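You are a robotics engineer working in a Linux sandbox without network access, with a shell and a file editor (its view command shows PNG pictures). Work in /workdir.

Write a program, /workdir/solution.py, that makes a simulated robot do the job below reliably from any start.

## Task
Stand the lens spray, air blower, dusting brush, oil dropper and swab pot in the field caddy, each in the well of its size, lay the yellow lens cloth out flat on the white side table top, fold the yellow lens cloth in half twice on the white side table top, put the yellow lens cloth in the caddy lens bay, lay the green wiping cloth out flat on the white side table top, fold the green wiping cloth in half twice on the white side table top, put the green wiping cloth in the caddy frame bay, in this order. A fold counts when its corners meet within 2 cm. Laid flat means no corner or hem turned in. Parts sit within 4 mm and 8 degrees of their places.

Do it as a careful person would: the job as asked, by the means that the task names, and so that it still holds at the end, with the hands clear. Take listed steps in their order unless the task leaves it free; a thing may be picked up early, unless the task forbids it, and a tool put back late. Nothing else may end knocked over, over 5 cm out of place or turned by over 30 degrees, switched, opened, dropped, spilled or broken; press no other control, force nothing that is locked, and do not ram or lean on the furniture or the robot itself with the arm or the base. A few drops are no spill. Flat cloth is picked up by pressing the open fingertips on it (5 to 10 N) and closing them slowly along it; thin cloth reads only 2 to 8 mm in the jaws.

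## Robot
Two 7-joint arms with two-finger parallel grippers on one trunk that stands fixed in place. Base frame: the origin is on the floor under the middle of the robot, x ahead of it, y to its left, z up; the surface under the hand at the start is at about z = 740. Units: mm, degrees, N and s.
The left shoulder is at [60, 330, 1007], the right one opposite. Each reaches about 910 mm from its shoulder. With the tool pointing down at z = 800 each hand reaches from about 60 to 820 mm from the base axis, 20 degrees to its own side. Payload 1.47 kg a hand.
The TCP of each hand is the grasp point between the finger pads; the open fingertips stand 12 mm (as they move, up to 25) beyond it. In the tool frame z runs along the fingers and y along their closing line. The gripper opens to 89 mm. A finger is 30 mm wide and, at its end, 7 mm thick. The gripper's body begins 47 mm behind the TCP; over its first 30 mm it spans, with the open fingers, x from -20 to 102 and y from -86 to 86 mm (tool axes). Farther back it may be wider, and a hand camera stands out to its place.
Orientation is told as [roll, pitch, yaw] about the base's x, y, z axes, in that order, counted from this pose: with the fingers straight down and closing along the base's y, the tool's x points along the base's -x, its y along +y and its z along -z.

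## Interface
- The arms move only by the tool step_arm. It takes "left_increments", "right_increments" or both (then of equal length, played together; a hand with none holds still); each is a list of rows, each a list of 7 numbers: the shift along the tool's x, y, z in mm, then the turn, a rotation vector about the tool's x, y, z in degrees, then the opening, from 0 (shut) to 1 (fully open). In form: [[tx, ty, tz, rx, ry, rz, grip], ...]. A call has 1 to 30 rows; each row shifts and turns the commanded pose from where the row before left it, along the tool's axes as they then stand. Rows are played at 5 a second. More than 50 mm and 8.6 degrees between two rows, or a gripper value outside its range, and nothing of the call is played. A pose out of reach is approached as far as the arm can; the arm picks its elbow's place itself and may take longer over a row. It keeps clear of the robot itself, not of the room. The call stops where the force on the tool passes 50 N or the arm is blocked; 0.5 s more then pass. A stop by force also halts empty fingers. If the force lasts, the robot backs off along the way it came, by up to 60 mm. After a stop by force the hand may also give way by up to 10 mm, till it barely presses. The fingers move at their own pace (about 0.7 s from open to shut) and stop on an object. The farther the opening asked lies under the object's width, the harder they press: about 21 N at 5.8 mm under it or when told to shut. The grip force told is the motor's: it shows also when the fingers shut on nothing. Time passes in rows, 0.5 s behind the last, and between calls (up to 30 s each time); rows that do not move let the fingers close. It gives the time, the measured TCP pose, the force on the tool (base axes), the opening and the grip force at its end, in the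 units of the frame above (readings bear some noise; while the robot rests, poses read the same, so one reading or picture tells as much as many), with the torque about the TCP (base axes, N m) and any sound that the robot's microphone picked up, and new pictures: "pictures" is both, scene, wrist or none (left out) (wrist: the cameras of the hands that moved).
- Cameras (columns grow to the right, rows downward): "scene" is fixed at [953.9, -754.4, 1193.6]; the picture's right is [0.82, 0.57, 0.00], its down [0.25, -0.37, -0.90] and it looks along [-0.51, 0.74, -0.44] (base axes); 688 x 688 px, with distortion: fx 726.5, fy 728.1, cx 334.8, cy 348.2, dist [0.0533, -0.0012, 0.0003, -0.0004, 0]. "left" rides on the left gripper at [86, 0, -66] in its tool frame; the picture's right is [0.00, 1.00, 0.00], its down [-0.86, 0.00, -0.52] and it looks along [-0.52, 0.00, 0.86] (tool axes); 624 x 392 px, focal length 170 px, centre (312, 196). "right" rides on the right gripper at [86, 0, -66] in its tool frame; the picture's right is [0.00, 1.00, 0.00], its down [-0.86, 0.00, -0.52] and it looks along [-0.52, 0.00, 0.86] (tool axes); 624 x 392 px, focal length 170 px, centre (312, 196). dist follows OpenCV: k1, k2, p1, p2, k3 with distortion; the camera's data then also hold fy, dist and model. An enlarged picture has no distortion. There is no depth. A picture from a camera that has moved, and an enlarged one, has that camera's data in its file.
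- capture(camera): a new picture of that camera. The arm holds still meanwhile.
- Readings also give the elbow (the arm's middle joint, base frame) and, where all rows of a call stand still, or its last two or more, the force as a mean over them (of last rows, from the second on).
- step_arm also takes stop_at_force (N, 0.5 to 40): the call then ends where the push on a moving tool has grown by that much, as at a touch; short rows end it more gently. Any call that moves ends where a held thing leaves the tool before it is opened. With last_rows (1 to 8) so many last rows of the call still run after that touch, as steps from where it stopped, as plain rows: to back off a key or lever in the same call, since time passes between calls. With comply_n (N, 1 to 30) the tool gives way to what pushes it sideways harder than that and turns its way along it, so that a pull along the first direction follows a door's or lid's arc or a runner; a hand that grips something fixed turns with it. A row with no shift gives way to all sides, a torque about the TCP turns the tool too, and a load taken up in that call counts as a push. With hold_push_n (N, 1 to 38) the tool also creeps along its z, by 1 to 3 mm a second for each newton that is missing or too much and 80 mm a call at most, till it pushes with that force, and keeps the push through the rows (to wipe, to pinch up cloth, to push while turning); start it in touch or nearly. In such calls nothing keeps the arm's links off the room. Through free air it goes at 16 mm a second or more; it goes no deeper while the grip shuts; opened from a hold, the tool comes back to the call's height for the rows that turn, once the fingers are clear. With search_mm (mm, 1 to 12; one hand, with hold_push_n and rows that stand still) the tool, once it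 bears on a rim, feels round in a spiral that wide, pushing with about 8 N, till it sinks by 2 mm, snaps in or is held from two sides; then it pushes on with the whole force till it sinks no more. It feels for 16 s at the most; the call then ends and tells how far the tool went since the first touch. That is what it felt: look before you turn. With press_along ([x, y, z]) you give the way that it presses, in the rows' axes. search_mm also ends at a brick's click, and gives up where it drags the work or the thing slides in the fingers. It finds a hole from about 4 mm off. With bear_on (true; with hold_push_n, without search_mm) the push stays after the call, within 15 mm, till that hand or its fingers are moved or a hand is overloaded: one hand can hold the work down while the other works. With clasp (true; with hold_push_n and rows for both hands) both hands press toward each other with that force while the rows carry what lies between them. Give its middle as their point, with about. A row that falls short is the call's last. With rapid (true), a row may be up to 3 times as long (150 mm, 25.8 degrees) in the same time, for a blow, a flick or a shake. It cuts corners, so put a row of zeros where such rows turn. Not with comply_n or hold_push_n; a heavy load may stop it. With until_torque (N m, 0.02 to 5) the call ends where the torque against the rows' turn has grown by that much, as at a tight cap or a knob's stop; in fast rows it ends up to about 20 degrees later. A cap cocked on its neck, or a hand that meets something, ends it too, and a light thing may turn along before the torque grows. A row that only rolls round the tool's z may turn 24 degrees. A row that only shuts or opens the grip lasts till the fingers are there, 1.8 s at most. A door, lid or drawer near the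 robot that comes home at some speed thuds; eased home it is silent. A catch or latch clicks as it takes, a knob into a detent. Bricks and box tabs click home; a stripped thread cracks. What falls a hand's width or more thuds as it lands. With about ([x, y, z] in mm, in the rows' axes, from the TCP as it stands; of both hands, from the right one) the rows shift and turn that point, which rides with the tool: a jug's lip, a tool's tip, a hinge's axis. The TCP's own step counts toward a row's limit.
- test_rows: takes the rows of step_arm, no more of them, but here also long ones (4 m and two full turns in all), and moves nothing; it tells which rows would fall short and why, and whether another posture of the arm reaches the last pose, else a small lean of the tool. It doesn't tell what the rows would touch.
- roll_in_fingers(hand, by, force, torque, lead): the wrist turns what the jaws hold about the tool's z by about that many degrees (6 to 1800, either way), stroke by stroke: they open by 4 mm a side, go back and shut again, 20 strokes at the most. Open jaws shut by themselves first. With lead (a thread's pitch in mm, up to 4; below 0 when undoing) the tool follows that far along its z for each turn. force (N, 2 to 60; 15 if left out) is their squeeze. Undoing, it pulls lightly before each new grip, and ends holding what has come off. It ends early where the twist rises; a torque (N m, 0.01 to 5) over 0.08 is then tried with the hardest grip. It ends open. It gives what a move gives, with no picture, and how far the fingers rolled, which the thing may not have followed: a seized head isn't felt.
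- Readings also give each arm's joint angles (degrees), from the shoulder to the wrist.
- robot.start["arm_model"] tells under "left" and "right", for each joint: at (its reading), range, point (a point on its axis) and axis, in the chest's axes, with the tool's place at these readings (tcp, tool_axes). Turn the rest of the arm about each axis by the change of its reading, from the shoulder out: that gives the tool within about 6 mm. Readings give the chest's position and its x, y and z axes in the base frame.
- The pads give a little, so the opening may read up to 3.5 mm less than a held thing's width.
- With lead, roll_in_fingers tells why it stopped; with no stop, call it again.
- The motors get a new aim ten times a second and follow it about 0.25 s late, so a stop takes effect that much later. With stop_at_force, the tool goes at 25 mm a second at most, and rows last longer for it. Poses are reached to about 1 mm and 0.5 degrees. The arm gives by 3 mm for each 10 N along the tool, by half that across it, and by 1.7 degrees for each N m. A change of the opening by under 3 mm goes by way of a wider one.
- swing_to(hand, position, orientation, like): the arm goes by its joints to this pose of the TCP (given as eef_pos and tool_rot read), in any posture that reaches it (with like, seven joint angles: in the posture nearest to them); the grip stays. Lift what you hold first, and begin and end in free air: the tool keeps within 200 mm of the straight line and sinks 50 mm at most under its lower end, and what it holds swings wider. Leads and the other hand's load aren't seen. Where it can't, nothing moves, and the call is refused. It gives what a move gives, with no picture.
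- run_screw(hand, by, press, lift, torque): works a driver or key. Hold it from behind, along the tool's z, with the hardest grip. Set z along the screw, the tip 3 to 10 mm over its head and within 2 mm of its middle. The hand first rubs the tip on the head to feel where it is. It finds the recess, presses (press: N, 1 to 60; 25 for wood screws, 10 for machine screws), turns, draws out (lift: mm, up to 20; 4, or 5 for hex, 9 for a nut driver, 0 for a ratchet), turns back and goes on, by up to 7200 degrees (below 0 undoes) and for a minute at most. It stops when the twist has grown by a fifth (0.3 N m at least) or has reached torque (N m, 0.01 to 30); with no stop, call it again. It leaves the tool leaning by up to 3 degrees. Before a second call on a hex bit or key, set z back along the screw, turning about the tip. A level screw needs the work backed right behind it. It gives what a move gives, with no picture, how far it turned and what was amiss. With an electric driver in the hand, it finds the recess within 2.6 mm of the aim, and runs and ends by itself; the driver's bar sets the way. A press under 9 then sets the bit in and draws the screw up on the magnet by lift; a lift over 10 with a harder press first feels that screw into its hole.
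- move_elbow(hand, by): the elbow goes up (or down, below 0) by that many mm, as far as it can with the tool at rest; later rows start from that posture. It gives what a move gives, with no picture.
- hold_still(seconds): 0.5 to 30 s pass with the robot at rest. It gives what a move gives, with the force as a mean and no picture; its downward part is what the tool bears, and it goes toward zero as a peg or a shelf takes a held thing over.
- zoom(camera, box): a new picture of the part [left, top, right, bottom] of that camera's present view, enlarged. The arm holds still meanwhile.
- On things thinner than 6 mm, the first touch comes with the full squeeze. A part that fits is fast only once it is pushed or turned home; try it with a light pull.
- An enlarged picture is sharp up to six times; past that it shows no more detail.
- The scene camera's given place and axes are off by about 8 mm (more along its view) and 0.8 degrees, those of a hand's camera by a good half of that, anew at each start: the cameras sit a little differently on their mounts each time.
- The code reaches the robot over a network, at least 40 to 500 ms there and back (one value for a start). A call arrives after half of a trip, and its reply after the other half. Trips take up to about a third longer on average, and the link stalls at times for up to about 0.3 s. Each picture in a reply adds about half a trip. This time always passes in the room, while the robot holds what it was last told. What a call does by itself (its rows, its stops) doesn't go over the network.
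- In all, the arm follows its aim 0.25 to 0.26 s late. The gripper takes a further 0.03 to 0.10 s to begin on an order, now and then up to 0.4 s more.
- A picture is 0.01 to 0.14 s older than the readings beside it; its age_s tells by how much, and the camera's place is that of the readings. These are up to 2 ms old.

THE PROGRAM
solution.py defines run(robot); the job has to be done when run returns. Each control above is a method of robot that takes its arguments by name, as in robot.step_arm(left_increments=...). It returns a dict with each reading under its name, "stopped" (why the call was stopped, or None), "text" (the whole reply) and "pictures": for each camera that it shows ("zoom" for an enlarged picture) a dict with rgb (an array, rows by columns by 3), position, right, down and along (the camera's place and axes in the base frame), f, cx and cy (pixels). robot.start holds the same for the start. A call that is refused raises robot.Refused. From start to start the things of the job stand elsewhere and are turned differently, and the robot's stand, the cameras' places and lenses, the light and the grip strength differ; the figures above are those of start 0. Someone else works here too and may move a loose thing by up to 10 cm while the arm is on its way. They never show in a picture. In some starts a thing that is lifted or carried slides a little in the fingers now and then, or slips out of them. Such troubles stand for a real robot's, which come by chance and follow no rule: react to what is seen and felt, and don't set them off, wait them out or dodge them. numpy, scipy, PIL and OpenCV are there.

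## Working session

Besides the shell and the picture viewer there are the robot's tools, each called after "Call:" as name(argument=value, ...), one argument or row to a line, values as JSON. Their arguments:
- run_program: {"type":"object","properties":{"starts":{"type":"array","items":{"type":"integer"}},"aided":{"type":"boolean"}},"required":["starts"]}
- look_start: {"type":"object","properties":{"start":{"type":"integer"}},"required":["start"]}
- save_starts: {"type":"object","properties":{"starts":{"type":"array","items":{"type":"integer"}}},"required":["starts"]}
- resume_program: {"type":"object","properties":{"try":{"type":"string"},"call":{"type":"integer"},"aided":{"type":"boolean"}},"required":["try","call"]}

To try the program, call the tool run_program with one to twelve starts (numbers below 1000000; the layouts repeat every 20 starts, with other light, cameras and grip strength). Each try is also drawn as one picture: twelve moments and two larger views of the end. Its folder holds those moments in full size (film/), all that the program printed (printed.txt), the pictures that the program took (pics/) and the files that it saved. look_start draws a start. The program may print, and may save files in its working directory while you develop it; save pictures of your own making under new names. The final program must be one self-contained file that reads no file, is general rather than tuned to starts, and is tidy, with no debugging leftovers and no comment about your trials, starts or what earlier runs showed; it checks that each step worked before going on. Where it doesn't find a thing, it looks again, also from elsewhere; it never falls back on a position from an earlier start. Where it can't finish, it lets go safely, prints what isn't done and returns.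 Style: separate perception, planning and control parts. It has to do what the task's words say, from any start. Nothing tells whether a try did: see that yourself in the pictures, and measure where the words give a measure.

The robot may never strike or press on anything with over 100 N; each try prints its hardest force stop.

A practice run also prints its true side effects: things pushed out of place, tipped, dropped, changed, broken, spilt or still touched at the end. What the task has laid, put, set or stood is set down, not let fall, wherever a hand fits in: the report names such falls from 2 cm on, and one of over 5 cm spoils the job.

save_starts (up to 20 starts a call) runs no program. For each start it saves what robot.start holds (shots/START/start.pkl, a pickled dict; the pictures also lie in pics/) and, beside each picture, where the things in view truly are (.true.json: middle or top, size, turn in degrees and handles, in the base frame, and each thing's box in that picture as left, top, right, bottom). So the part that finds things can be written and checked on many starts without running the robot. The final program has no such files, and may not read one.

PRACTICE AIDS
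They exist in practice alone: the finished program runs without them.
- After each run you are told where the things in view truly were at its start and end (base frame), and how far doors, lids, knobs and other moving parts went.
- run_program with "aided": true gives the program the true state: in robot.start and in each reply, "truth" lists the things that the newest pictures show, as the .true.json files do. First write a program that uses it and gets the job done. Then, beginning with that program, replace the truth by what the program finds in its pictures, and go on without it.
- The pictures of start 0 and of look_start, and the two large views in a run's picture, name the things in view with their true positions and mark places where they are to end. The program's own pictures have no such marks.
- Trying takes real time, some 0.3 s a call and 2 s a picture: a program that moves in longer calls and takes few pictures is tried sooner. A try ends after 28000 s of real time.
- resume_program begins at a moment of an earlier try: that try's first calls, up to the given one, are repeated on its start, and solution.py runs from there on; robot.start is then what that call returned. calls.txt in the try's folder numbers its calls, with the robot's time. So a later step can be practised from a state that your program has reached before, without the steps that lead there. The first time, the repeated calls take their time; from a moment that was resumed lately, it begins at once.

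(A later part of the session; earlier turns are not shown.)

```bash
cd /workdir; cat src/a_common.py src/b_view.py
```

```text
"""Packs the field caddy: five tools into their wells, two cloths laid flat, folded and stowed.

The file has four parts: what is known beforehand, perception, planning and control. The job
itself, which strings them together, comes last. Units are mm, degrees, N and s, in the base frame.
"""
import functools
import itertools
from collections import namedtuple

import cv2
import numpy as np
from scipy import ndimage
from scipy.optimize import least_squares, minimize
from scipy.spatial.transform import Rotation

# ======================================================================================
# Known shapes and small helpers
# ======================================================================================

HANDS = ("left", "right")
SHOULDER = {"left": np.array([60.0, 330.0, 1007.0]), "right": np.array([60.0, -330.0, 1007.0])}
FULL_GAP = 89.0
UP = np.array([0.0, 0.0, 1.0])
TOOL_AT_ZERO = np.diag([-1.0, 1.0, -1.0])

# The hand cameras, in tool axes.
CAMERA_PLACE = np.array([86.0, 0.0, -66.0])
CAMERA_AXES = np.array([[0.0, 1.0, 0.0], [-0.856, 0.0, -0.518], [-0.518, 0.0, 0.856]]).T
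CAMERA_FOCAL, PICTURE_SIZE = 170.0, np.array([624.0, 392.0])

TABLE_Z = 740.0
TABLE_SIZE = np.array([570.0, 763.0])

# The caddy, in its own frame: x along it toward the wells, heights over the table.
CADDY_SIZE = np.array([456.0, 182.0])
CADDY_FLOOR, CADDY_RIM, CADDY_WALL = 4.0, 30.0, 34.0
BAY_SIZE = np.array([162.0, 176.0])

# profile: (height, radius) from the foot up; paint: (up to this height, colour);
# well: its middle in the caddy; hold: height of the TCP and how far it stays behind the axis;
# width: between the jaws; balance: the height at which it is taken when it has fallen over.
Tool = namedtuple("Tool", "name profile paint well well_radius hold width balance")
TOOLS = (
    Tool("lens spray", ((0, 16), (67, 16), (75, 9.5), (85, 9.5), (85.1, 6.5), (99, 6.5)),
         ((28, "white"), (58, "sky"), (99, "white")), (128.0, 0.0), 17.0, (62.0, 8.0), 32.0, 45.0),
    Tool("air blower", ((0, 19), (28, 19), (44, 22), (56, 22), (70, 17), (78, 6), (118, 2)),
         ((78, "red"), (118, "dark")), (192.0, 43.0), 20.0, (62.0, 8.0), 44.0, 48.0),
    Tool("dusting brush", ((0, 12), (58, 12), (82, 14.5), (88, 10), (90, 4)),
         ((46, "tan"), (58, "white"), (90, "dark")), (128.0, 60.0), 13.0, (59.0, 14.0), 24.0, 40.0),
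    Tool("oil dropper", ((0, 8), (42, 8), (45, 5), (54, 5), (54.1, 2.5), (64, 1.6)),
         ((45, "orange"), (64, "dark")), (128.0, -60.0), 9.0, (58.0, 3.0), 16.0, 34.0),
    Tool("swab pot", ((0, 24), (68, 24), (68.1, 25), (80, 25)),
         ((68, "blue"), (80, "white")), (192.0, -43.0), 25.0, (75.0, 5.0), 50.0, 45.0),
)

Cloth = namedtuple("Cloth", "name colour bay")
CLOTHS = (Cloth("yellow lens cloth", "yellow", (-144.0, 0.0)),
          Cloth("green wiping cloth", "green", (21.0, 0.0)))

# A hand's pose: the TCP, the bearing of its camera side, and the fingers' lean toward that side.
Pose = namedtuple("Pose", "pos heading tilt")


class Trouble(Exception):
    """A step cannot be finished."""


def pose_at(xy, z, heading, tilt=0.0):
    return Pose(np.array([xy[0], xy[1], z], float), float(heading), float(tilt))


def raised(pose, z):
    return pose_at(pose.pos, z, pose.heading, pose.tilt)


def wrap(angle):
    return (angle + 180.0) % 360.0 - 180.0


def toward(angle):
    return np.array([np.cos(np.radians(angle)), np.sin(np.radians(angle))])


def bearing(vector):
    return float(np.degrees(np.arctan2(vector[1], vector[0])))


def turned(angle):
    """The matrix of a turn in the table's plane."""
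    c, s = toward(angle)
    return np.array([[c, -s], [s, c]])


def length(vector):
    return np.linalg.norm(vector, axis=-1)


def unit(vector):
    return vector / np.maximum(length(vector), 1e-9)[..., None]


def at_height(xy, z):
    xy = np.asarray(xy, float)[..., :2]
    return np.concatenate([xy, np.full(xy.shape[:-1] + (1,), float(z))], axis=-1)


def tool_axes(heading, tilt):
    spin = Rotation.from_euler("ZY", [heading, -tilt], degrees=True).as_matrix()
    return spin @ np.diag([1.0, -1.0, -1.0])


def read_pose(reply, hand):
    """The measured TCP and tool axes of a hand."""
    spin = Rotation.from_euler("xyz", reply[hand + "_tool_rot"], degrees=True).as_matrix()
    return np.array(reply[hand + "_eef_pos"], float), spin @ TOOL_AT_ZERO


def fingertip(gap):
    """How far the fingertips stand beyond the TCP at this opening."""
    return float(np.sqrt(55.0 ** 2 - (gap / 2 - 9.0) ** 2) - 30.0)


def gripper_boxes(gap):
    """The gripper as boxes (low corner, high corner) in tool axes; the first four are fingers."""
    half, tip = gap / 2, fingertip(gap)
    boxes = []
    for x, y0, y1, z0, z1 in ((15, half, half + 7, tip - 10, tip),
                              (16, half, half + 14, tip - 42, tip - 10),
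                              (16, half - 3, half + 34, tip - 72, tip - 40),
                              (8, 0, half + 42, -100, tip - 60)):
        boxes += [((-x, y0, z0), (x, y1, z1)), ((-x, -y1, z0), (x, -y0, z1))]
    boxes += [((-22, -54, -80), (22, 54, -47)), ((-38, -54, -150), (38, 54, -80)),
              ((-60, -22, -122), (-30, 22, -78)), ((70, -16, -100), (108, 16, -62)),
              ((-45, -45, -260), (45, 45, -150))]
    return np.array(boxes, float)


class Frame:
    """A place and turn in the table's plane."""

    def __init__(self, origin, angle):
        self.origin, self.angle = np.array(origin, float), float(angle)

    def to_base(self, local):
        return self.origin + np.asarray(local, float) @ turned(self.angle).T

    def to_local(self, xy):
        return (np.asarray(xy, float)[..., :2] - self.origin) @ turned(self.angle)


# ======================================================================================
# Perception: pictures and cameras
# ======================================================================================

# log(red / green) and log(blue / green) of each paint, in white light
CHROMA = {"red": (1.30, -0.10), "orange": (0.52, -1.45), "yellow": (0.17, -1.20),
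          "tan": (0.14, -0.24), "blue": (-0.63, 0.64), "sky": (-0.78, 0.37),
          "green": (-0.78, -0.35), "white": (0.0, 0.0)}


class View:
    """A hand camera's picture. `mounts` maps each hand to its camera's error in place and turn."""

    def __init__(self, picture, hand, reply, mounts):
        self.rgb = np.ascontiguousarray(picture["rgb"])
        self.hand, self.mounts = hand, mounts
        self.focal = float(picture["f"])
        self.middle = np.array([picture["cx"], picture["cy"]], float) - 0.5
        u, _, v = np.linalg.svd(np.stack([picture[k] for k in ("right", "down", "along")], 1))
        self.told_axes, self.told_place = u @ v, np.array(picture["position"], float)
        self.grippers = [(*read_pose(reply, h), reply[h + "_finger_gap"]) for h in HANDS]
        self._paints = self._free = None
        self._contrasts = {}

    @property
    def place(self):
        return self.told_place + self.told_axes @ self.mounts[self.hand][:3]

    @property
    def axes(self):
        turn = Rotation.from_rotvec(self.mounts[self.hand][3:], degrees=True)
        return self.told_axes @ turn.as_matrix()

    def project(self, points):
        seen = (np.asarray(points, float) - self.place) @ self.axes
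        return seen[..., :2] / np.maximum(seen[..., 2:], 1e-3) * self.focal + self.middle

    def rays(self, pixels):
        return at_height((np.asarray(pixels, float) - self.middle) / self.focal, 1.0) @ self.axes.T

    def on_plane(self, pixels, z):
        rays = self.rays(pixels)
        return self.place + rays * ((z - self.place[2]) / rays[..., 2:])

    def sample(self, image, points, outside=0.0):
        """The values of an image of this view at the points of an array (rows, columns, 3)."""
        pixels = np.clip(self.project(points), -1e4, 1e4).astype(np.float32)
        return cv2.remap(image, pixels[..., 0], pixels[..., 1], cv2.INTER_LINEAR,
                         borderValue=(outside,) * 3)

    @property
    def grey(self):
        return cv2.cvtColor(self.rgb, cv2.COLOR_RGB2GRAY).astype(np.float32)

    @property
    def free(self):
        """1 where no gripper hides the room, else 0."""
        if self._free is None:
            free = np.ones(self.rgb.shape[:2], np.uint8)
            for tcp, axes, gap in self.grippers:
                for low, high in gripper_boxes(gap):
                    corners = np.array(list(itertools.product(*zip(low - 1, high + 1))))
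                    corners = corners @ axes.T + tcp
                    if ((corners - self.place) @ self.axes[:, 2]).min() > 5:
                        hull = cv2.convexHull(np.round(self.project(corners)).astype(np.int32))
                        cv2.fillConvexPoly(free, hull, 0)
            self._free = free.astype(np.float32)
        return self._free

    def contrast(self, blur):
        """The products xx, xy and yy of the colour gradient, at a blur given in pixels."""
        blur = round(max(blur, 0.7), 1)
        if blur not in self._contrasts:
            smooth = cv2.GaussianBlur(self.rgb.astype(np.float32), (0, 0), blur) * (blur / 100)
            down, right = np.gradient(smooth, axis=(0, 1))
            self._contrasts[blur] = np.dstack([(a * b).sum(axis=2) for a, b in
                                               ((right, right), (right, down), (down, down))])
        return self._contrasts[blur]

    def edge_support(self, points, tangents, blur):
        """How clearly (0 to 1) each row of points lies on edges that run along their tangents."""
        pixels = self.project(points)
        x, y = np.moveaxis(unit(self.project(points + tangents) - pixels), -1, 0)
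        scale = self.focal / max((points.mean(axis=(0, 1)) - self.place) @ self.axes[:, 2], 20.0)
        xx, xy, yy = np.moveaxis(self.sample(self.contrast(blur * scale), points), -1, 0)
        step = np.sqrt(np.maximum((xx - yy) * (y * y - x * x) - 4 * xy * x * y, 0.0))
        seen = self.sample(self.free, points)
        return (seen * step / (step + 0.12)).sum(axis=1) / np.maximum(seen.sum(axis=1),
                                                                      0.4 * points.shape[1])

    def paint(self, colour):
        """1 where the picture shows this colour, else 0."""
        if self._paints is None:
            self._paints = classify_colours(self.rgb)
        return (self._paints == (*CHROMA, "dark").index(colour)).astype(np.float32)


def classify_colours(rgb):
    """The index in CHROMA of each pixel's colour, or one past its end for dark grey."""
    smooth = cv2.GaussianBlur(rgb.astype(np.float32), (0, 0), 0.7) + 4.0
    chroma = np.log(smooth[..., (0, 2)] / smooth[..., 1:2])
    light = smooth.max(axis=2)
    neutral = (length(chroma) < 0.25) & (light > 70)
    if neutral.sum() < 200:
        neutral = length(chroma) <= np.percentile(length(chroma), 5)
    chroma -= np.median(chroma[neutral], axis=0)
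    strength = length(chroma)
    paints = np.array(list(CHROMA.values()))
    names = list(CHROMA)
    hues = unit(chroma) @ unit(paints[:-1]).T
    hues[..., names.index("tan")] = -1.0
    labels = hues.argmax(axis=2)
    labels[(strength < 0.45 * length(paints)[labels]) | (hues.max(axis=2) < 0.9)] = names.index("white")
    tan = (unit(chroma) @ unit(paints[names.index("tan")]) > 0.9) & (strength > 0.15) & (strength < 0.55)
    labels[tan] = names.index("tan")
    labels[(light < 0.45 * np.percentile(light[neutral], 75)) & (strength < 0.4)] = len(names)
    return labels


def plane_grid(low, high, step, z):
    """Points on a level plane, as an array indexed by x and y."""
    xs, ys = (np.arange(a, b, step) for a, b in zip(low, high))
    return at_height(np.stack(np.meshgrid(xs, ys, indexing="ij"), axis=-1), z)


def level_features(view):
    """SIFT features of a view as seen straight down: their pixels in the view and descriptors."""
    depth = view.place[2] - TABLE_Z
    grid = plane_grid(view.place[:2] - 1.5 * depth, view.place[:2] + 1.5 * depth,
                      depth / 200.0, TABLE_Z)
    valid = cv2.erode((view.sample(view.free, grid) > 0.99).astype(np.uint8), np.ones((9, 9)))
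    image = view.sample(view.grey, grid).astype(np.uint8)
    sift = cv2.SIFT_create(700, contrastThreshold=0.02, enable_precise_upscale=True)
    points, descriptors = sift.detectAndCompute(image, valid)
    if len(points) < 2:
        return np.zeros((0, 2)), np.zeros((0, 128), np.float32)
    cells = np.array([point.pt[::-1] for point in points])
    return view.project(at_height(grid[0, 0, :2] + cells * depth / 200.0, TABLE_Z)), descriptors


def calibrate_mounts(views):
    """How each hand camera really sits on its mount, from the same features seen in many poses."""
    features = [level_features(view) for view in views]
    pairs, first, second = [], [], []
    for i, j in itertools.combinations(range(len(views)), 2):
        if min(len(features[i][0]), len(features[j][0])) < 2:
            continue
        if length(views[i].told_place - views[j].told_place) < 30:
            continue
        for best, next_best in cv2.BFMatcher().knnMatch(features[i][1], features[j][1], k=2):
            if best.distance < 0.75 * next_best.distance:
                pairs.append((i, j))
                first.append((features[i][0][best.queryIdx] - views[i].middle) / views[i].focal)
                second.append((features[j][0][best.trainIdx] - views[j].middle) / views[j].focal)
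    if len(pairs) < 100:
        raise Trouble("the hand cameras show too few features to be calibrated")
    pairs, first, second = np.array(pairs), at_height(first, 1.0), at_height(second, 1.0)
    told_axes = np.array([view.told_axes for view in views])
    told_places = np.array([view.told_place for view in views])
    owner = np.array([HANDS.index(view.hand) for view in views])
    spread = np.tile([5.0, 5.0, 5.0, 0.5, 0.5, 0.5], 2)

    def misses(errors, use):
        """How far, in pixels, the two rays of each match are from meeting."""
        errors = errors.reshape(2, 6)[owner]
        axes = told_axes @ Rotation.from_rotvec(errors[:, 3:], degrees=True).as_matrix()
        places = told_places + np.einsum("nij,nj->ni", told_axes, errors[:, :3])
        i, j = pairs[use].T
        a = np.einsum("nij,nj->ni", axes[i], first[use])
        b = np.einsum("nij,nj->ni", axes[j], second[use])
        across_a, across_b = np.cross(places[j] - places[i], b), np.cross(places[j] - places[i], a)
        slope = np.hstack([np.einsum("nij,ni->nj", axes[i], across_a)[:, :2],
                           np.einsum("nij,ni->nj", axes[j], across_b)[:, :2]])
        return views[0].focal * (a * across_a).sum(axis=1) / length(slope)

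    errors = np.zeros(12)
    for gate, scale in ((10.0, 2.0), (2.5, 0.6), (1.0, 0.3)):
        use = abs(misses(errors, slice(None))) < gate
        errors = least_squares(lambda e: np.r_[misses(e, use), 0.1 * e / spread], errors,
                               loss="cauchy", f_scale=scale).x
    return dict(zip(HANDS, errors.reshape(2, 6)))


def framing_box(tcp, axes, points):
    """The part of a hand camera's picture that shows these points."""
    seen = ((np.asarray(points, float) - tcp) @ axes - CAMERA_PLACE) @ CAMERA_AXES
    pixels = seen[:, :2] / np.maximum(seen[:, 2:], 10.0) * CAMERA_FOCAL + PICTURE_SIZE / 2
    low, high = np.clip([pixels.min(axis=0), pixels.max(axis=0)], 0, PICTURE_SIZE)
    half = np.clip(((high - low + 16) / PICTURE_SIZE).max(), 1 / 5, 0.95) * PICTURE_SIZE / 2
    middle = np.clip((low + high) / 2, half, PICTURE_SIZE - half)
    return [int(round(value)) for value in np.r_[middle - half, middle + half]]
```

```bash
cd /workdir; cat src/c_things.py
```

```text
# ======================================================================================
# Perception: table, caddy and tools
# ======================================================================================

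ROOM_LOW, ROOM_HIGH = np.array([60.0, -600.0]), np.array([1100.0, 700.0])

# Where a tool is: the middle of its foot and the direction from there to its top.
Stance = namedtuple("Stance", "foot axis")


def standing(xy, z=TABLE_Z):
    return Stance(at_height(xy, z), UP)


def best_on_grid(score, start, spans, count):
    """The best of count values for each parameter within start +- spans, and its score."""
    steps = [np.linspace(-span, span, count if span else 1) for span in spans]
    trials = start + np.stack(np.meshgrid(*steps, indexing="ij"), axis=-1).reshape(-1, len(spans))
    scores = np.concatenate([score(trials[i:i + 500]) for i in range(0, len(trials), 500)])
    return trials[scores.argmax()], float(scores.max())


def circle(radius, spacing):
    """Points round the origin and their tangents."""
    radial = toward(np.linspace(0, 360, max(int(2 * np.pi * radius / spacing), 8), False)).T
    return radius * radial, radial @ turned(90).T


def rectangle(size, spacing):
    """Points on a rectangle round the origin and their tangents."""
    corners = np.array([[1, 1], [-1, 1], [-1, -1], [1, -1]]) * np.asarray(size) / 2
    sides = [np.linspace(a, b, int(length(b - a) / spacing) + 1, False)
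             for a, b in zip(corners, np.roll(corners, -1, axis=0))]
    return np.vstack(sides), np.vstack([[unit(side[1] - side[0])] * len(side) for side in sides])


def shifted(image, offset):
    """The image whose value at each cell is that found so many cells farther on."""
    return ndimage.shift(image, -np.round(offset), order=0)


def find_table(views):
    """The table top: the rectangle of its size that is brighter inside than outside."""
    step = 4.0
    grid = plane_grid(ROOM_LOW, ROOM_HIGH, step, TABLE_Z)
    slopes, weights = 0.0, 1e-3
    for view in views:
        seen = cv2.erode(view.sample(view.free, grid), np.ones((5, 5)))
        light = cv2.GaussianBlur(np.log(view.sample(view.grey, grid) + 20), (0, 0), 0.8)
        slopes = slopes + np.tanh(np.array(np.gradient(light)) / 0.04) * seen
        weights = weights + seen
    slopes = (slopes / weights).astype(np.float32)
    best = (-np.inf, None)
    for angle in np.arange(-20.0, 21.0):
        kernels = np.zeros((2, 245, 245), np.float32)
        points, tangents = (part @ turned(angle).T for part in rectangle(TABLE_SIZE, step))
        rows, columns = np.round(points / step).astype(int).T + 122
        kernels[:, rows, columns] = turned(90) @ tangents.T / len(points)
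        scores = sum(cv2.filter2D(slope, -1, kernel, borderType=cv2.BORDER_CONSTANT)
                     for slope, kernel in zip(slopes, kernels))
        if scores.max() > best[0]:
            best = scores.max(), Frame(grid.reshape(-1, 3)[scores.argmax(), :2], angle)
    return best[1] if best[0] > 0.25 else None


def find_caddy(views):
    """The caddy, roughly, by the five bright rims of its empty wells."""
    step = 2.0
    grid = plane_grid(ROOM_LOW, ROOM_HIGH, step, TABLE_Z + CADDY_RIM)
    light, weights = 0.0, 1e-12
    for view in views:
        weight = (view.sample(view.free, grid) > 0.99) * (length(grid - view.place) / 300) ** -6.0
        light = light + weight * np.log(view.sample(view.grey, grid) + 20)
        weights = weights + weight
    light = (light / weights).astype(np.float32)
    radius = length(plane_grid((-40, -40), (41, 41), step, 0.0))
    rims = []
    for tool in TOOLS:
        rings = [np.exp(-((radius - tool.well_radius - 1.5 - off) / 1.5) ** 2) for off in (0, -4, 4)]
        on, inside, outside = (cv2.filter2D(light, -1, ring / ring.sum()) for ring in rings)
        rims.append(cv2.dilate(on - np.maximum(inside, outside), np.ones((3, 3))))
    middle = np.mean([tool.well for tool in TOOLS], axis=0)
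    best = (-np.inf, None)
    for angle in np.arange(-180.0, 180.0, 3.0):
        scores = sum(np.minimum(shifted(rim, turned(angle) @ (tool.well - middle) / step), 0.3)
                     for tool, rim in zip(TOOLS, rims)) / len(TOOLS)
        if scores.max() > best[0]:
            place = grid.reshape(-1, 3)[scores.argmax(), :2]
            best = scores.max(), Frame(place - turned(angle) @ middle, angle)
    return best[1] if best[0] > 0.1 else None


def fit_caddy(views, caddy, reach):
    """The caddy's exact place, within reach of where it is believed to be, and the fit's quality."""
    middle = np.mean([tool.well for tool in TOOLS], axis=0)
    rims = [(points + tool.well, tangents) for tool in TOOLS for wall in (0.0, 3.0)
            for points, tangents in [circle(tool.well_radius + wall, 5.0)]]
    walls = rectangle(CADDY_SIZE, 12.0)
    points = np.vstack([at_height(part - middle, TABLE_Z + CADDY_RIM) for part, _ in rims]
                       + [at_height(walls[0] - middle, TABLE_Z + CADDY_WALL)])
    tangents = at_height(np.vstack([part for _, part in rims] + [walls[1]]), 0.0)

    def score(trials, blur):
        turns = Rotation.from_euler("z", trials[:, 2:], degrees=True).as_matrix().transpose(0, 2, 1)
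        placed = points @ turns + at_height(trials, 0.0)[:, None]
        return np.mean([view.edge_support(placed, tangents @ turns, blur) for view in views], axis=0)

    found = np.r_[caddy.to_base(middle), caddy.angle]
    while True:
        found, quality = best_on_grid(lambda trials: score(trials, reach / 8), found,
                                      (reach, reach, reach / 2), 9)
        if reach < 0.6:
            return Frame(found[:2] - turned(found[2]) @ middle, found[2]), quality
        reach /= 3


def tool_radius(tool, heights):
    return np.interp(heights, *np.transpose(tool.profile), left=0.0, right=0.0)


def tool_height(tool):
    return float(tool.profile[-1][0])


def tool_edges(tool, stance, eye):
    """Points on the edges that a tool shows to an eye, and their tangents."""
    rise = (eye - stance.foot) @ stance.axis
    front = eye - stance.foot - rise * stance.axis + 1e-6 * np.roll(stance.axis, 1)
    axes, away = np.stack([unit(front), np.cross(stance.axis, unit(front)), stance.axis]), length(front)
    outline = np.array([(0, 0), *tool.profile, (tool_height(tool), 0)], float)
    up, out = unit(np.diff(outline, axis=0)).T
    points, tangents = [], []

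    def facing(face, cosines):
        """Above 0 where a band of the surface faces the eye."""
        height, radius = outline[face]
        return up[face] * (away * cosines - radius) - out[face] * (rise - height)

    for face in range(1, len(up)):
        height, radius = outline[face]
        ring, along = circle(radius, 2.0)
        sharp = up[face - 1] * up[face] + out[face - 1] * out[face] < 0.6
        keep = sharp | (facing(face - 1, ring[:, 0] / radius) * facing(face, ring[:, 0] / radius) < 0)
        points.append(at_height(ring, height)[keep])
        tangents.append(at_height(along, 0.0)[keep])
        cosine = -facing(face, 0.0) / max(up[face] * away, 1e-9)
        if abs(cosine) < 1:
            heights = np.arange(height + 1, outline[face + 1, 0], 2.0 / max(away / abs(rise), 0.3))
            for side in (1, -1):
                radial = np.array([cosine, side * np.sqrt(1 - cosine ** 2)])
                points.append(np.c_[np.outer(tool_radius(tool, heights), radial), heights])
                tangents.append(np.tile(np.r_[out[face] * radial, up[face]], (len(heights), 1)))
    for height, _ in tool.paint[:-1]:
        ring, along = circle(tool_radius(tool, height), 2.0)
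        points.append(at_height(ring, height))
        tangents.append(at_height(along, 0.0))
    points, tangents = np.vstack(points), np.vstack(tangents)
    sight = points[:, None] + unit([away, 0, rise] - points)[:, None] * np.arange(1, 120, 2)[:, None]
    visible = (length(sight[..., :2]) > tool_radius(tool, sight[..., 2]) - 0.2).all(axis=1)
    return stance.foot + points[visible] @ axes, tangents[visible] @ axes


def paint_match(views, tool, feet, axis=UP):
    """How well (0 to 1) the views show the tool's colours, for an array (rows, columns, 3) of feet."""
    shares, low = [], 0.0
    for high, colour in tool.paint:
        if colour != "white":
            found, weights = 0.0, 1e-3
            for view in views:
                paint = view.paint(colour)
                for height in np.linspace(low, high, 5)[1:-1]:
                    middles = feet + height * axis
                    sight = unit(view.place - middles)
                    front = sight - (sight @ axis)[..., None] * axis
                    points = middles + 0.8 * tool_radius(tool, height) * unit(front)
                    weight = view.sample(view.free, points) * np.minimum(length(front), 0.5) ** 2
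                    found, weights = found + weight * view.sample(paint, points), weights + weight
            shares.append(found / weights)
        low = high
    return shares[0] * (0.5 + 0.5 * shares[-1]) if len(shares) > 1 else shares[0]


def fit_tool(views, tool, stance, reach, free=False):
    """The tool's exact stance, within reach of that one, and the fit's quality.

    It is only shifted level, unless it is free: then it may also rise, sink and turn.
    """
    half = tool_height(tool) / 2
    while True:
        edges = [tool_edges(tool, stance, view.place) for view in views]
        middle = stance.foot + half * stance.axis
        spins = np.linalg.svd(stance.axis[None])[2][1:] / half

        def score(trials):
            turns = Rotation.from_rotvec(trials[:, 3:] @ spins).as_matrix().transpose(0, 2, 1)
            return np.mean([view.edge_support((points - middle) @ turns + middle + trials[:, None, :3],
                                              tangents @ turns, reach / (4 if free else 8))
                            for view, (points, tangents) in zip(views, edges)], axis=0)

        best, quality = best_on_grid(score, np.zeros(5), reach * np.array([1, 1, free, free, free]),
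                                     4 if free else 13)
        axis = Rotation.from_rotvec(best[3:] @ spins).apply(stance.axis)
        stance = Stance(middle + best[:3] - half * axis, axis)
        if reach < 1.0:
            return stance, quality
        reach /= 1.7 if free else 4


def likeness(views, tool, stance, quality):
    """The quality of a fit, weighed by how well the colours agree."""
    return quality * paint_match(views, tool, stance.foot[None, None], stance.axis).item()


def table_grid(table, z):
    return at_height(table.to_base(plane_grid(-TABLE_SIZE / 2, TABLE_SIZE / 2, 4.0, 0.0)[..., :2]), z)


def peaks(values, points, least, apart, count):
    """The points with the highest values, some way apart."""
    values, found = values.copy(), []
    while values.max() > least and len(found) < count:
        found.append(points.reshape(-1, 3)[values.argmax()])
        values[length(points - found[-1]) < apart] = 0.0
    return found


def find_standing(views, tool, table):
    """Where a tool stands upright on the table, and its likeness."""
    feet = table_grid(table, TABLE_Z)
    match = cv2.GaussianBlur(paint_match(views, tool, feet), (0, 0), tool.width / 16)
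    fits = [fit_tool(views, tool, standing(foot), 14.0) for foot in peaks(match, feet, 0.15, 24, 4)]
    return max(((stance, likeness(views, tool, stance, quality)) for stance, quality in fits),
               key=lambda fit: fit[1], default=(None, 0.0))


def main_band(tool):
    """The colour by which a tool is known, and the height of that colour's middle."""
    lows = (0.0, *(high for high, _ in tool.paint))
    return next((colour, (low + high) / 2) for low, (high, colour) in zip(lows, tool.paint)
                if colour != "white")


def colour_spots(views, tool, table):
    """The places over the table where the views agree on the tool's colour."""
    points = np.vstack([table_grid(table, TABLE_Z + z) for z in range(6, 76, 6)])
    votes, weights = 0.0, 1e-3
    for view in views:
        weight = view.sample(view.free, points) * np.minimum(300 / length(points - view.place), 1.0)
        votes = votes + weight * view.sample(view.paint(main_band(tool)[0]), points)
        weights = weights + weight
    share = (votes / np.maximum(weights, 1.5)).reshape(12, -1, points.shape[1])
    radius = tool.width / 2
    inner, outer = (ndimage.gaussian_filter(share, np.array([1 / 6, 1 / 4, 1 / 4]) * radius * size)
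                    for size in (0.5, 2.0))
    return peaks((inner - outer).reshape(points.shape[:2]), points, 0.15, 30, 4)


def fit_fallen(views, tool, spot):
    """The stance, in any direction, of a tool whose colour lies at that spot, and its likeness."""
    shifts = np.array(list(itertools.product((-6.0, 0.0, 6.0), repeat=3)))
    guesses = []
    for rise in (-90, -40, -15, 0, 15, 40, 65, 90):
        for turn in np.linspace(0, 360, max(int(24 * toward(rise)[0]), 1), False):
            axis = np.r_[toward(turn) * toward(rise)[0], toward(rise)[1]]
            foot = spot - main_band(tool)[1] * axis
            scores = sum(view.edge_support(points + shifts[:, None], tangents, 2.5) for view in views
                         for points, tangents in [tool_edges(tool, Stance(foot, axis), view.place)])
            scores *= 0.3 + paint_match(views, tool, (foot + shifts)[None], axis)[0]
            guesses.append((scores.max(), Stance(foot + shifts[scores.argmax()], axis)))
    guesses.sort(key=lambda guess: -guess[0])
    fits = [fit_tool(views, tool, stance, 7.0, free=True) for _, stance in guesses[:4]]
    stance, quality = max(fits, key=lambda fit: fit[1] + likeness(views, tool, *fit))
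    return stance, likeness(views, tool, stance, quality)
```

```bash
cd /workdir; cat src/e_plan.py src/f_arms.py
```

```text
# ======================================================================================
# Planning: reach, clearance and the tools' ways
# ======================================================================================

HOLD_TILTS, HOVER_Z = (30.0, 20.0), 935.0

# An obstacle that stands on the table: a rectangle, grown by a radius, up to a height.
Block = namedtuple("Block", "frame half radius top")


class Scene:
    """What is believed of the table, the caddy, the tools and the cloths that lie about."""

    def __init__(self):
        self.table = self.caddy = None
        self.loose, self.seated, self.heaps = {}, set(), {}

    def seat(self, tool):
        """The tool's stance in its well."""
        return standing(self.caddy.to_base(tool.well), TABLE_Z + CADDY_FLOOR)

    def blocks(self, without=None):
        """All that a hand has to keep clear of. Beyond the table's sides are a bench and a wall."""
        def block(frame, middle, half, radius, top):
            return Block(Frame(frame.to_base(middle), frame.angle), np.array(half), radius, top)

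        beside = TABLE_SIZE[1] / 2 + 500
        blocks = [block(self.table, (0, -beside), (900, 500), 0, TABLE_Z + 50),
                  block(self.table, (0, -beside - 50), (900, 500), 0, TABLE_Z + 90),
                  block(self.table, (0, beside - 12), (900, 500), 0, TABLE_Z + 2000)]
        half, top = CADDY_SIZE / 2 - 1.5, TABLE_Z + CADDY_WALL
        blocks += [block(self.caddy, (0, y), (half[0], 0), 1.5, top) for y in (-half[1], half[1])]
        blocks += [block(self.caddy, (x, 0), (0, half[1]), 1.5, top)
                   for x in (half[0], -half[0], *(c.bay[0] + BAY_SIZE[0] / 2 + 1.5 for c in CLOTHS))]
        for tool in TOOLS:
            blocks.append(block(self.caddy, tool.well, (0, 0), tool.well_radius + 3,
                                TABLE_Z + CADDY_RIM))
            stance = self.seat(tool) if tool in self.seated else self.loose.get(tool)
            if tool != without and stance is not None:
                for height in np.linspace(tool_height(tool), 5, 10):
                    middle, radius = stance.foot + height * stance.axis, tool_radius(tool, height)
                    blocks.append(Block(Frame(middle[:2], 0), np.zeros(2), radius,
                                        middle[2] + radius * length(stance.axis[:2])))
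        return blocks


def reach_margin(hand, pose):
    """How much farther (mm) the arm could stretch in this pose; below 0 it falls short."""
    fingers = tool_axes(pose.heading, pose.tilt)[:, 2]
    wrist = pose.pos - 247.0 * fingers - SHOULDER[hand]
    along = wrist @ fingers
    stretch = 640.0 - np.hypot(along, length(wrist - along * fingers) - 76.0)
    twist = 155.0 - abs(pose.heading - bearing(wrist))
    return float(min(stretch, 4 * twist, length(wrist[:2]) - 170.0))


def easy_heading(hand, xy, heading, period=360.0):
    """The lap of this heading that twists the wrist least."""
    ahead = bearing(np.asarray(xy)[:2] - SHOULDER[hand][:2])
    return ahead + (heading - ahead + period / 2) % period - period / 2


def posture_with_elbow_at(model, angles, goal):
    """Joint angles that leave the hand where it is and bring the elbow to this y."""
    angles = np.array(angles, float)
    for _ in range(80):
        turn, shift, points, axes = np.eye(3), np.zeros(3), np.zeros((7, 3)), np.zeros((7, 3))
        for joint, change in enumerate(angles - model["at"]):
            points[joint], axes[joint] = turn @ model["point"][joint] + shift, turn @ model["axis"][joint]
            step = Rotation.from_rotvec(change * axes[joint], degrees=True).as_matrix()
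            turn, shift = step @ turn, step @ (shift - points[joint]) + points[joint]
        idle = np.linalg.svd(np.hstack([axes, np.cross(points, axes) / 300]).T)[2][-1]
        slope = (idle[:3] @ np.cross(axes[:3], points[3] - points[:3]))[1]
        moved = angles + 2.0 * idle * np.sign(slope * (goal - points[3, 1]))
        low, high = np.transpose(model["range"])
        if abs(goal - points[3, 1]) < 8 or ((moved < low + 3) | (moved > high - 3)).any():
            break
        angles = moved
    return angles


@functools.lru_cache(maxsize=None)
def gripper_skin(gap):
    """Points on the gripper's surface, in tool axes."""
    points = []
    for low, high in gripper_boxes(gap):
        steps = [np.linspace(a, b, int((b - a) / 10) + 2) for a, b in zip(low, high)]
        grid = np.stack(np.meshgrid(*steps), axis=-1).reshape(-1, 3)
        points.append(grid[((grid == low) | (grid == high)).any(axis=1)])
    return np.vstack(points)


def tool_skin(tool, stance):
    """Points on a tool's surface."""
    across = np.linalg.svd(stance.axis[None])[2][1:]
    return np.vstack([stance.foot + height * stance.axis
                      + circle(tool_radius(tool, height), 8.0)[0] @ across
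                      for height in np.linspace(0, tool_height(tool), 8)])


def placed(points, pose):
    """Points that ride with a hand, in the base frame."""
    return points @ tool_axes(pose.heading, pose.tilt).T + pose.pos


def in_hand(points, pose):
    return (points - pose.pos) @ tool_axes(pose.heading, pose.tilt)


def level_gap(block, points):
    return length(np.maximum(abs(block.frame.to_local(points)) - block.half, 0)) - block.radius


def clearance(pose, gap, blocks):
    """How far the gripper stays from the blocks when it comes down to this pose."""
    points = placed(gripper_skin(round(gap)), pose)
    nearest = 40.0
    for block in blocks:
        low = points[points[:, 2] < block.top + nearest]
        if len(low) and level_gap(block, pose.pos) < 330:
            nearest = min(nearest, np.hypot(np.maximum(level_gap(block, low), 0),
                                            np.maximum(low[:, 2] - block.top, 0)).min())
    return float(nearest)


def low_route(start, end, load, blocks):
    """Poses from above start to above end, as low as keeps the hand and its load (in tool axes) clear."""
    skin = np.vstack([load, gripper_skin(round(np.ptp(load[:, 1])))[::2]])
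    count = int(max(length((end.pos - start.pos)[:2]) / 20, abs(end.heading - start.heading) / 6,
                    abs(end.tilt - start.tilt) / 6)) + 2
    route = [Pose(*(a + share * (b - a) for a, b in zip(start, end)))
             for share in np.linspace(0, 1, count)]
    heights = []
    for pose in route:
        points = placed(skin, pose)
        lift = max(TABLE_Z + 8 - points[:, 2].min(), 8.0)
        for block in blocks:
            if block.top < TABLE_Z + 200 and level_gap(block, pose.pos) < 330:
                lift = max(lift, (block.top - points[level_gap(block, points) < 16, 2]).max(initial=0))
        heights.append(pose.pos[2] + lift + 14)
    heights = ndimage.maximum_filter1d(heights, 3, mode="nearest")
    heights = np.minimum(np.maximum.accumulate(heights), np.maximum.accumulate(heights[::-1])[::-1])
    return [raised(pose, z) for pose, z in zip(route, heights)]


def holding_pose(tool, foot, heading, tilt):
    """The pose in which a hand holds an upright tool with its foot there."""
    height, behind = tool.hold
    return pose_at(foot[:2] - behind * toward(heading), foot[2] + height, heading, tilt)


def roomiest(hand, choices, gap, blocks, least=1.0):
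    """Of pairs (pose, bonus), the pose within reach that is best for room and bonus, or None."""
    best = (-np.inf, None)
    for pose, bonus in sorted(choices, key=lambda choice: -choice[1]):
        reach = min(reach_margin(hand, pose), reach_margin(hand, raised(pose, HOVER_Z)))
        bonus += min(reach, 40.0) / 10
        if reach > 5 and bonus + 14.0 > best[0]:
            room = clearance(pose, gap, blocks)
            if room > least and bonus + min(room, 14.0) > best[0]:
                best = bonus + min(room, 14.0), pose
    return best[1]


def plan_hold(hand, tool, foot, gap, blocks, tilts=HOLD_TILTS):
    """The pose in which to take or leave an upright tool there, or None."""
    ahead = bearing(foot - SHOULDER[hand])
    return roomiest(hand, [(holding_pose(tool, foot, ahead + turn, tilt), tilt / 2 - abs(turn) / 30)
                           for tilt in tilts for turn in np.arange(-130.0, 131.0, 5.0)], gap, blocks)


def tilt_that_turns(pose, axis, rise):
    """The tilt at which an axis that rides with the hand rises by this angle on its camera side."""
    return pose.tilt + wrap(rise - bearing([axis[:2] @ toward(pose.heading), axis[2]]))


def plan_fallen_hold(hand, tool, stance, gap, blocks):
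    """The pose in which to take a tool across its axis, if possible so that it can be stood up."""
    steep = abs(stance.axis[2]) > 0.97
    turns = np.arange(0, 360, 15.0) if steep else np.add.outer([0, 180], [0, -8, 8]).ravel()
    choices = []
    for turn, tilt, shift, depth in itertools.product(
            turns, (-20, -10, 0, 15, 30, 45), (0, 8, -8, 16, -16, -24), (8, 14, 19, 23.7)):
        middle = stance.foot + (tool.balance + shift) * stance.axis
        heading = easy_heading(hand, middle, bearing(stance.axis) + turn)
        pose = Pose(middle - depth * tool_axes(heading, tilt)[:, 2], heading, tilt)
        lowest = placed(gripper_skin(round(tool.width)), pose)[:, 2].min()
        if (TABLE_Z + 1.5 < lowest < middle[2] - 4
                and tool_radius(tool, tool.balance + shift - 8) > 0.4 * tool.width):
            rights = shift >= 0 and -35 <= tilt_that_turns(pose, stance.axis, 90) <= 72
            choices.append((pose, 14.0 * rights - abs(shift) / 6 - depth / 4 - abs(tilt) / 20
                            - (0 if steep else abs(wrap(2 * turn)) / 4)))
    return roomiest(hand, choices, gap, blocks, 0.5)


def plan_setting_down(hand, grasp, tool, stance, gap, scene):
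    """Where on the free table to leave a tool taken like this: upright if it can be, else lying
    with its top away from the robot. Gives the pose, or None."""
    skin = in_hand(tool_skin(tool, stance), grasp)
    blocks = scene.blocks(without=tool) + list(scene.heaps.values())
    spots = table_grid(scene.table, TABLE_Z)[10:-10:8, 10:-10:8].reshape(-1, 3)
    free = np.min([level_gap(block, spots) for block in blocks], axis=0)
    for rise, turns in ((90, (0, -25, 25)), (0, (0, -45, 45)), (180, (-110, 110))):
        tilt = tilt_that_turns(grasp, stance.axis, rise)
        z = TABLE_Z - placed(skin, pose_at((0, 0), 0, 0, tilt))[:, 2].min()
        lowest = placed(gripper_skin(round(tool.width)), pose_at((0, 0), z, 0, tilt))[:, 2].min()
        if -35 <= tilt <= 72 and lowest > TABLE_Z - 4 * (rise != 90):
            choices = [(pose_at(spot, z, bearing(spot - SHOULDER[hand]) + turn, tilt),
                        min(room, 110) / 5 - length(spot - grasp.pos) / 40 - abs(turn) / 10)
                       for spot, room in zip(spots, free) if room > 45 for turn in turns
                       if length((spot - SHOULDER[hand])[:2]) > 380 + 2 * max(tilt, 0)]
            pose = roomiest(hand, choices, gap, blocks, 8.0)
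            if pose is not None:
                return pose
    return None


def box_round(stance, tool, margin):
    """Points that frame a tool with a margin."""
    ends = [stance.foot, stance.foot + tool_height(tool) * stance.axis]
    reach = tool.width / 2 + margin
    return [end + (dx, dy, 0) for end in ends for dx in (-reach, reach) for dy in (-reach, reach)]


def viewing_pose(point, height, heading, tilt=30.0):
    """The pose that puts a hand's camera this high, straight over a point."""
    return Pose(at_height(point, TABLE_Z + height) - tool_axes(heading, tilt) @ CAMERA_PLACE,
                heading, tilt)
# ======================================================================================
# Control: the arms
# ======================================================================================

ROW_SHIFT, ROW_TURN, ROWS_A_CALL = 48.0, 8.3, 30


class Arms:
    """Moves the hands from Pose to Pose and takes their cameras' pictures."""

    def __init__(self, robot):
        self.robot, self.reply = robot, robot.start
        self.model = robot.start["arm_model"]["left"]
        self.mounts = {hand: np.zeros(6) for hand in HANDS}
        self.gap = {hand: FULL_GAP for hand in HANDS}
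        self.aim, self.pose = {}, {}
        for hand in HANDS:
            self._take_reading(hand)

    def _take_reading(self, hand):
        """Goes on from where the hand is measured to be. The wrist joint tells the heading's lap."""
        pos, axes = self.aim[hand] = read_pose(self.reply, hand)
        wrist = self.reply[hand + "_joint angles"][6] * (1 if hand == "left" else -1)
        about = bearing(pos - SHOULDER[hand]) + wrist
        heading = about + wrap(bearing(axes[:, 1]) + 90.0 - about)
        self.pose[hand] = Pose(pos, heading, float(np.degrees(np.arctan2(axes[2, 0], -axes[2, 2]))))

    def _follow_reading(self, hand):
        """Keeps the believed command near the readings, so that small misses don't add up."""
        (pos, axes), (read_pos, read_axes) = self.aim[hand], read_pose(self.reply, hand)
        turn = Rotation.from_matrix(axes.T @ read_axes).as_rotvec()
        if length(read_pos - pos) > 8.0 or length(turn) > np.radians(3.0):
            self._take_reading(hand)
        else:
            self.aim[hand] = (pos + 0.25 * (read_pos - pos),
                              axes @ Rotation.from_rotvec(0.25 * turn).as_matrix())

    def position(self, hand):
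        return np.array(self.reply[hand + "_eef_pos"], float)

    def lifted(self, hand, z):
        """The hand's present pose, raised to this height if it is lower."""
        return raised(self.pose[hand], max(self.pose[hand].pos[2], z))

    def force(self, hand):
        return np.array(self.reply[hand + "_force"], float)

    def opening(self, hand):
        return float(self.reply[hand + "_finger_gap"])

    def play(self, tracks, **options):
        """Plays a list of (Pose, gap) for each hand, together. Gives the reason of a stop, if any."""
        count = max(len(track) for track in tracks.values())
        for first in range(0, count, ROWS_A_CALL):
            rows = {}
            for hand, track in tracks.items():
                pos, axes = self.aim[hand]
                rows[hand + "_increments"] = []
                for index in range(first, min(count, first + ROWS_A_CALL)):
                    pose, gap = track[min(index, len(track) - 1)]
                    shift = axes.T @ (pose.pos - pos)
                    turn = Rotation.from_matrix(axes.T @ tool_axes(pose.heading, pose.tilt))
                    turn = turn.as_rotvec(degrees=True)
                    shift *= min(1.0, ROW_SHIFT / max(length(shift), 1e-9))
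                    turn *= min(1.0, ROW_TURN / max(length(turn), 1e-9))
                    rows[hand + "_increments"].append(np.r_[shift, turn, gap / FULL_GAP].tolist())
                    pos = pos + axes @ shift
                    axes = axes @ Rotation.from_rotvec(turn, degrees=True).as_matrix()
                self.aim[hand], self.pose[hand], self.gap[hand] = (pos, axes), pose, gap
            self.reply = self.robot.step_arm(**rows, **options)
            for hand in tracks:
                if self.reply["stopped"] or "hold_push_n" in options:
                    self._take_reading(hand)
                else:
                    self._follow_reading(hand)
            if self.reply["stopped"]:
                return self.reply["stopped"]
        return None

    def follow(self, routes, gap=None, step=44.0, eased=False, rest=0, **options):
        """Takes each hand through its list of poses, in step with the other one."""
        keys = np.array([[np.r_[pose.pos, pose.heading, pose.tilt] for pose in (self.pose[hand], *route)]
                         for hand, route in routes.items()])
        legs = np.diff(keys, axis=1)
        effort = np.maximum(length(legs[..., :3]) / step, length(legs[..., 3:]) / 7.8).max(axis=0)
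        if eased:
            marks = np.r_[0.0, np.cumsum(effort + 1e-6)]
            count = int(np.ceil(marks[-1] * np.pi / 2))
            times = marks[-1] * (1 - np.cos(np.pi * np.arange(1, count + 1) / count)) / 2
        else:
            marks = np.r_[0.0, np.cumsum(np.maximum(np.ceil(effort), 1))]
            times = np.arange(1, marks[-1] + 1)
        times = np.r_[times, [marks[-1]] * rest]
        tracks = {}
        for hand, key in zip(routes, keys):
            states = np.array([np.interp(times, marks, column) for column in key.T]).T
            opening = self.gap[hand] if gap is None else gap
            tracks[hand] = [(Pose(state[:3], state[3], state[4]), opening) for state in states]
        return self.play(tracks, **options)

    def go(self, hand, *poses, **options):
        return self.follow({hand: poses}, **options)

    def set_gaps(self, hands, gap, rows=1, **options):
        """Opens or shuts the fingers evenly over so many rows."""
        return self.play({hand: [(self.pose[hand], float(value))
                                 for value in np.linspace(self.gap[hand], gap, rows + 1)[1:]]
                          for hand in hands}, **options)

    def reached(self, hand, pose, within=6.0):
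        return length(self.position(hand) - pose.pos) < within

    def tuck_elbow(self):
        """Keeps the left elbow leaning a little inward, away from the wall. For a hand in free air."""
        if 110 < self.reply["left_elbow"][1] < 265:
            return
        like = posture_with_elbow_at(self.model, self.reply["left_joint angles"], 190.0)
        try:
            self.reply = self.robot.swing_to(hand="left", position=self.reply["left_eef_pos"],
                                             orientation=self.reply["left_tool_rot"],
                                             like=like.tolist())
        except self.robot.Refused:
            return
        self._take_reading("left")

    def views(self):
        """The hand pictures that came with the last reply."""
        return [View(picture, hand, self.reply, self.mounts)
                for hand, picture in self.reply["pictures"].items() if hand in HANDS]

    def look(self, hand, points=None):
        """A new picture of a hand's camera, enlarged to frame the points if any are given."""
        if points is None:
            picture = self.robot.capture(camera=hand)["pictures"][hand]
        else:
            box = framing_box(*read_pose(self.reply, hand), points)
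            picture = self.robot.zoom(camera=hand, box=box)["pictures"]["zoom"]
        return View(picture, hand, self.reply, self.mounts)
```

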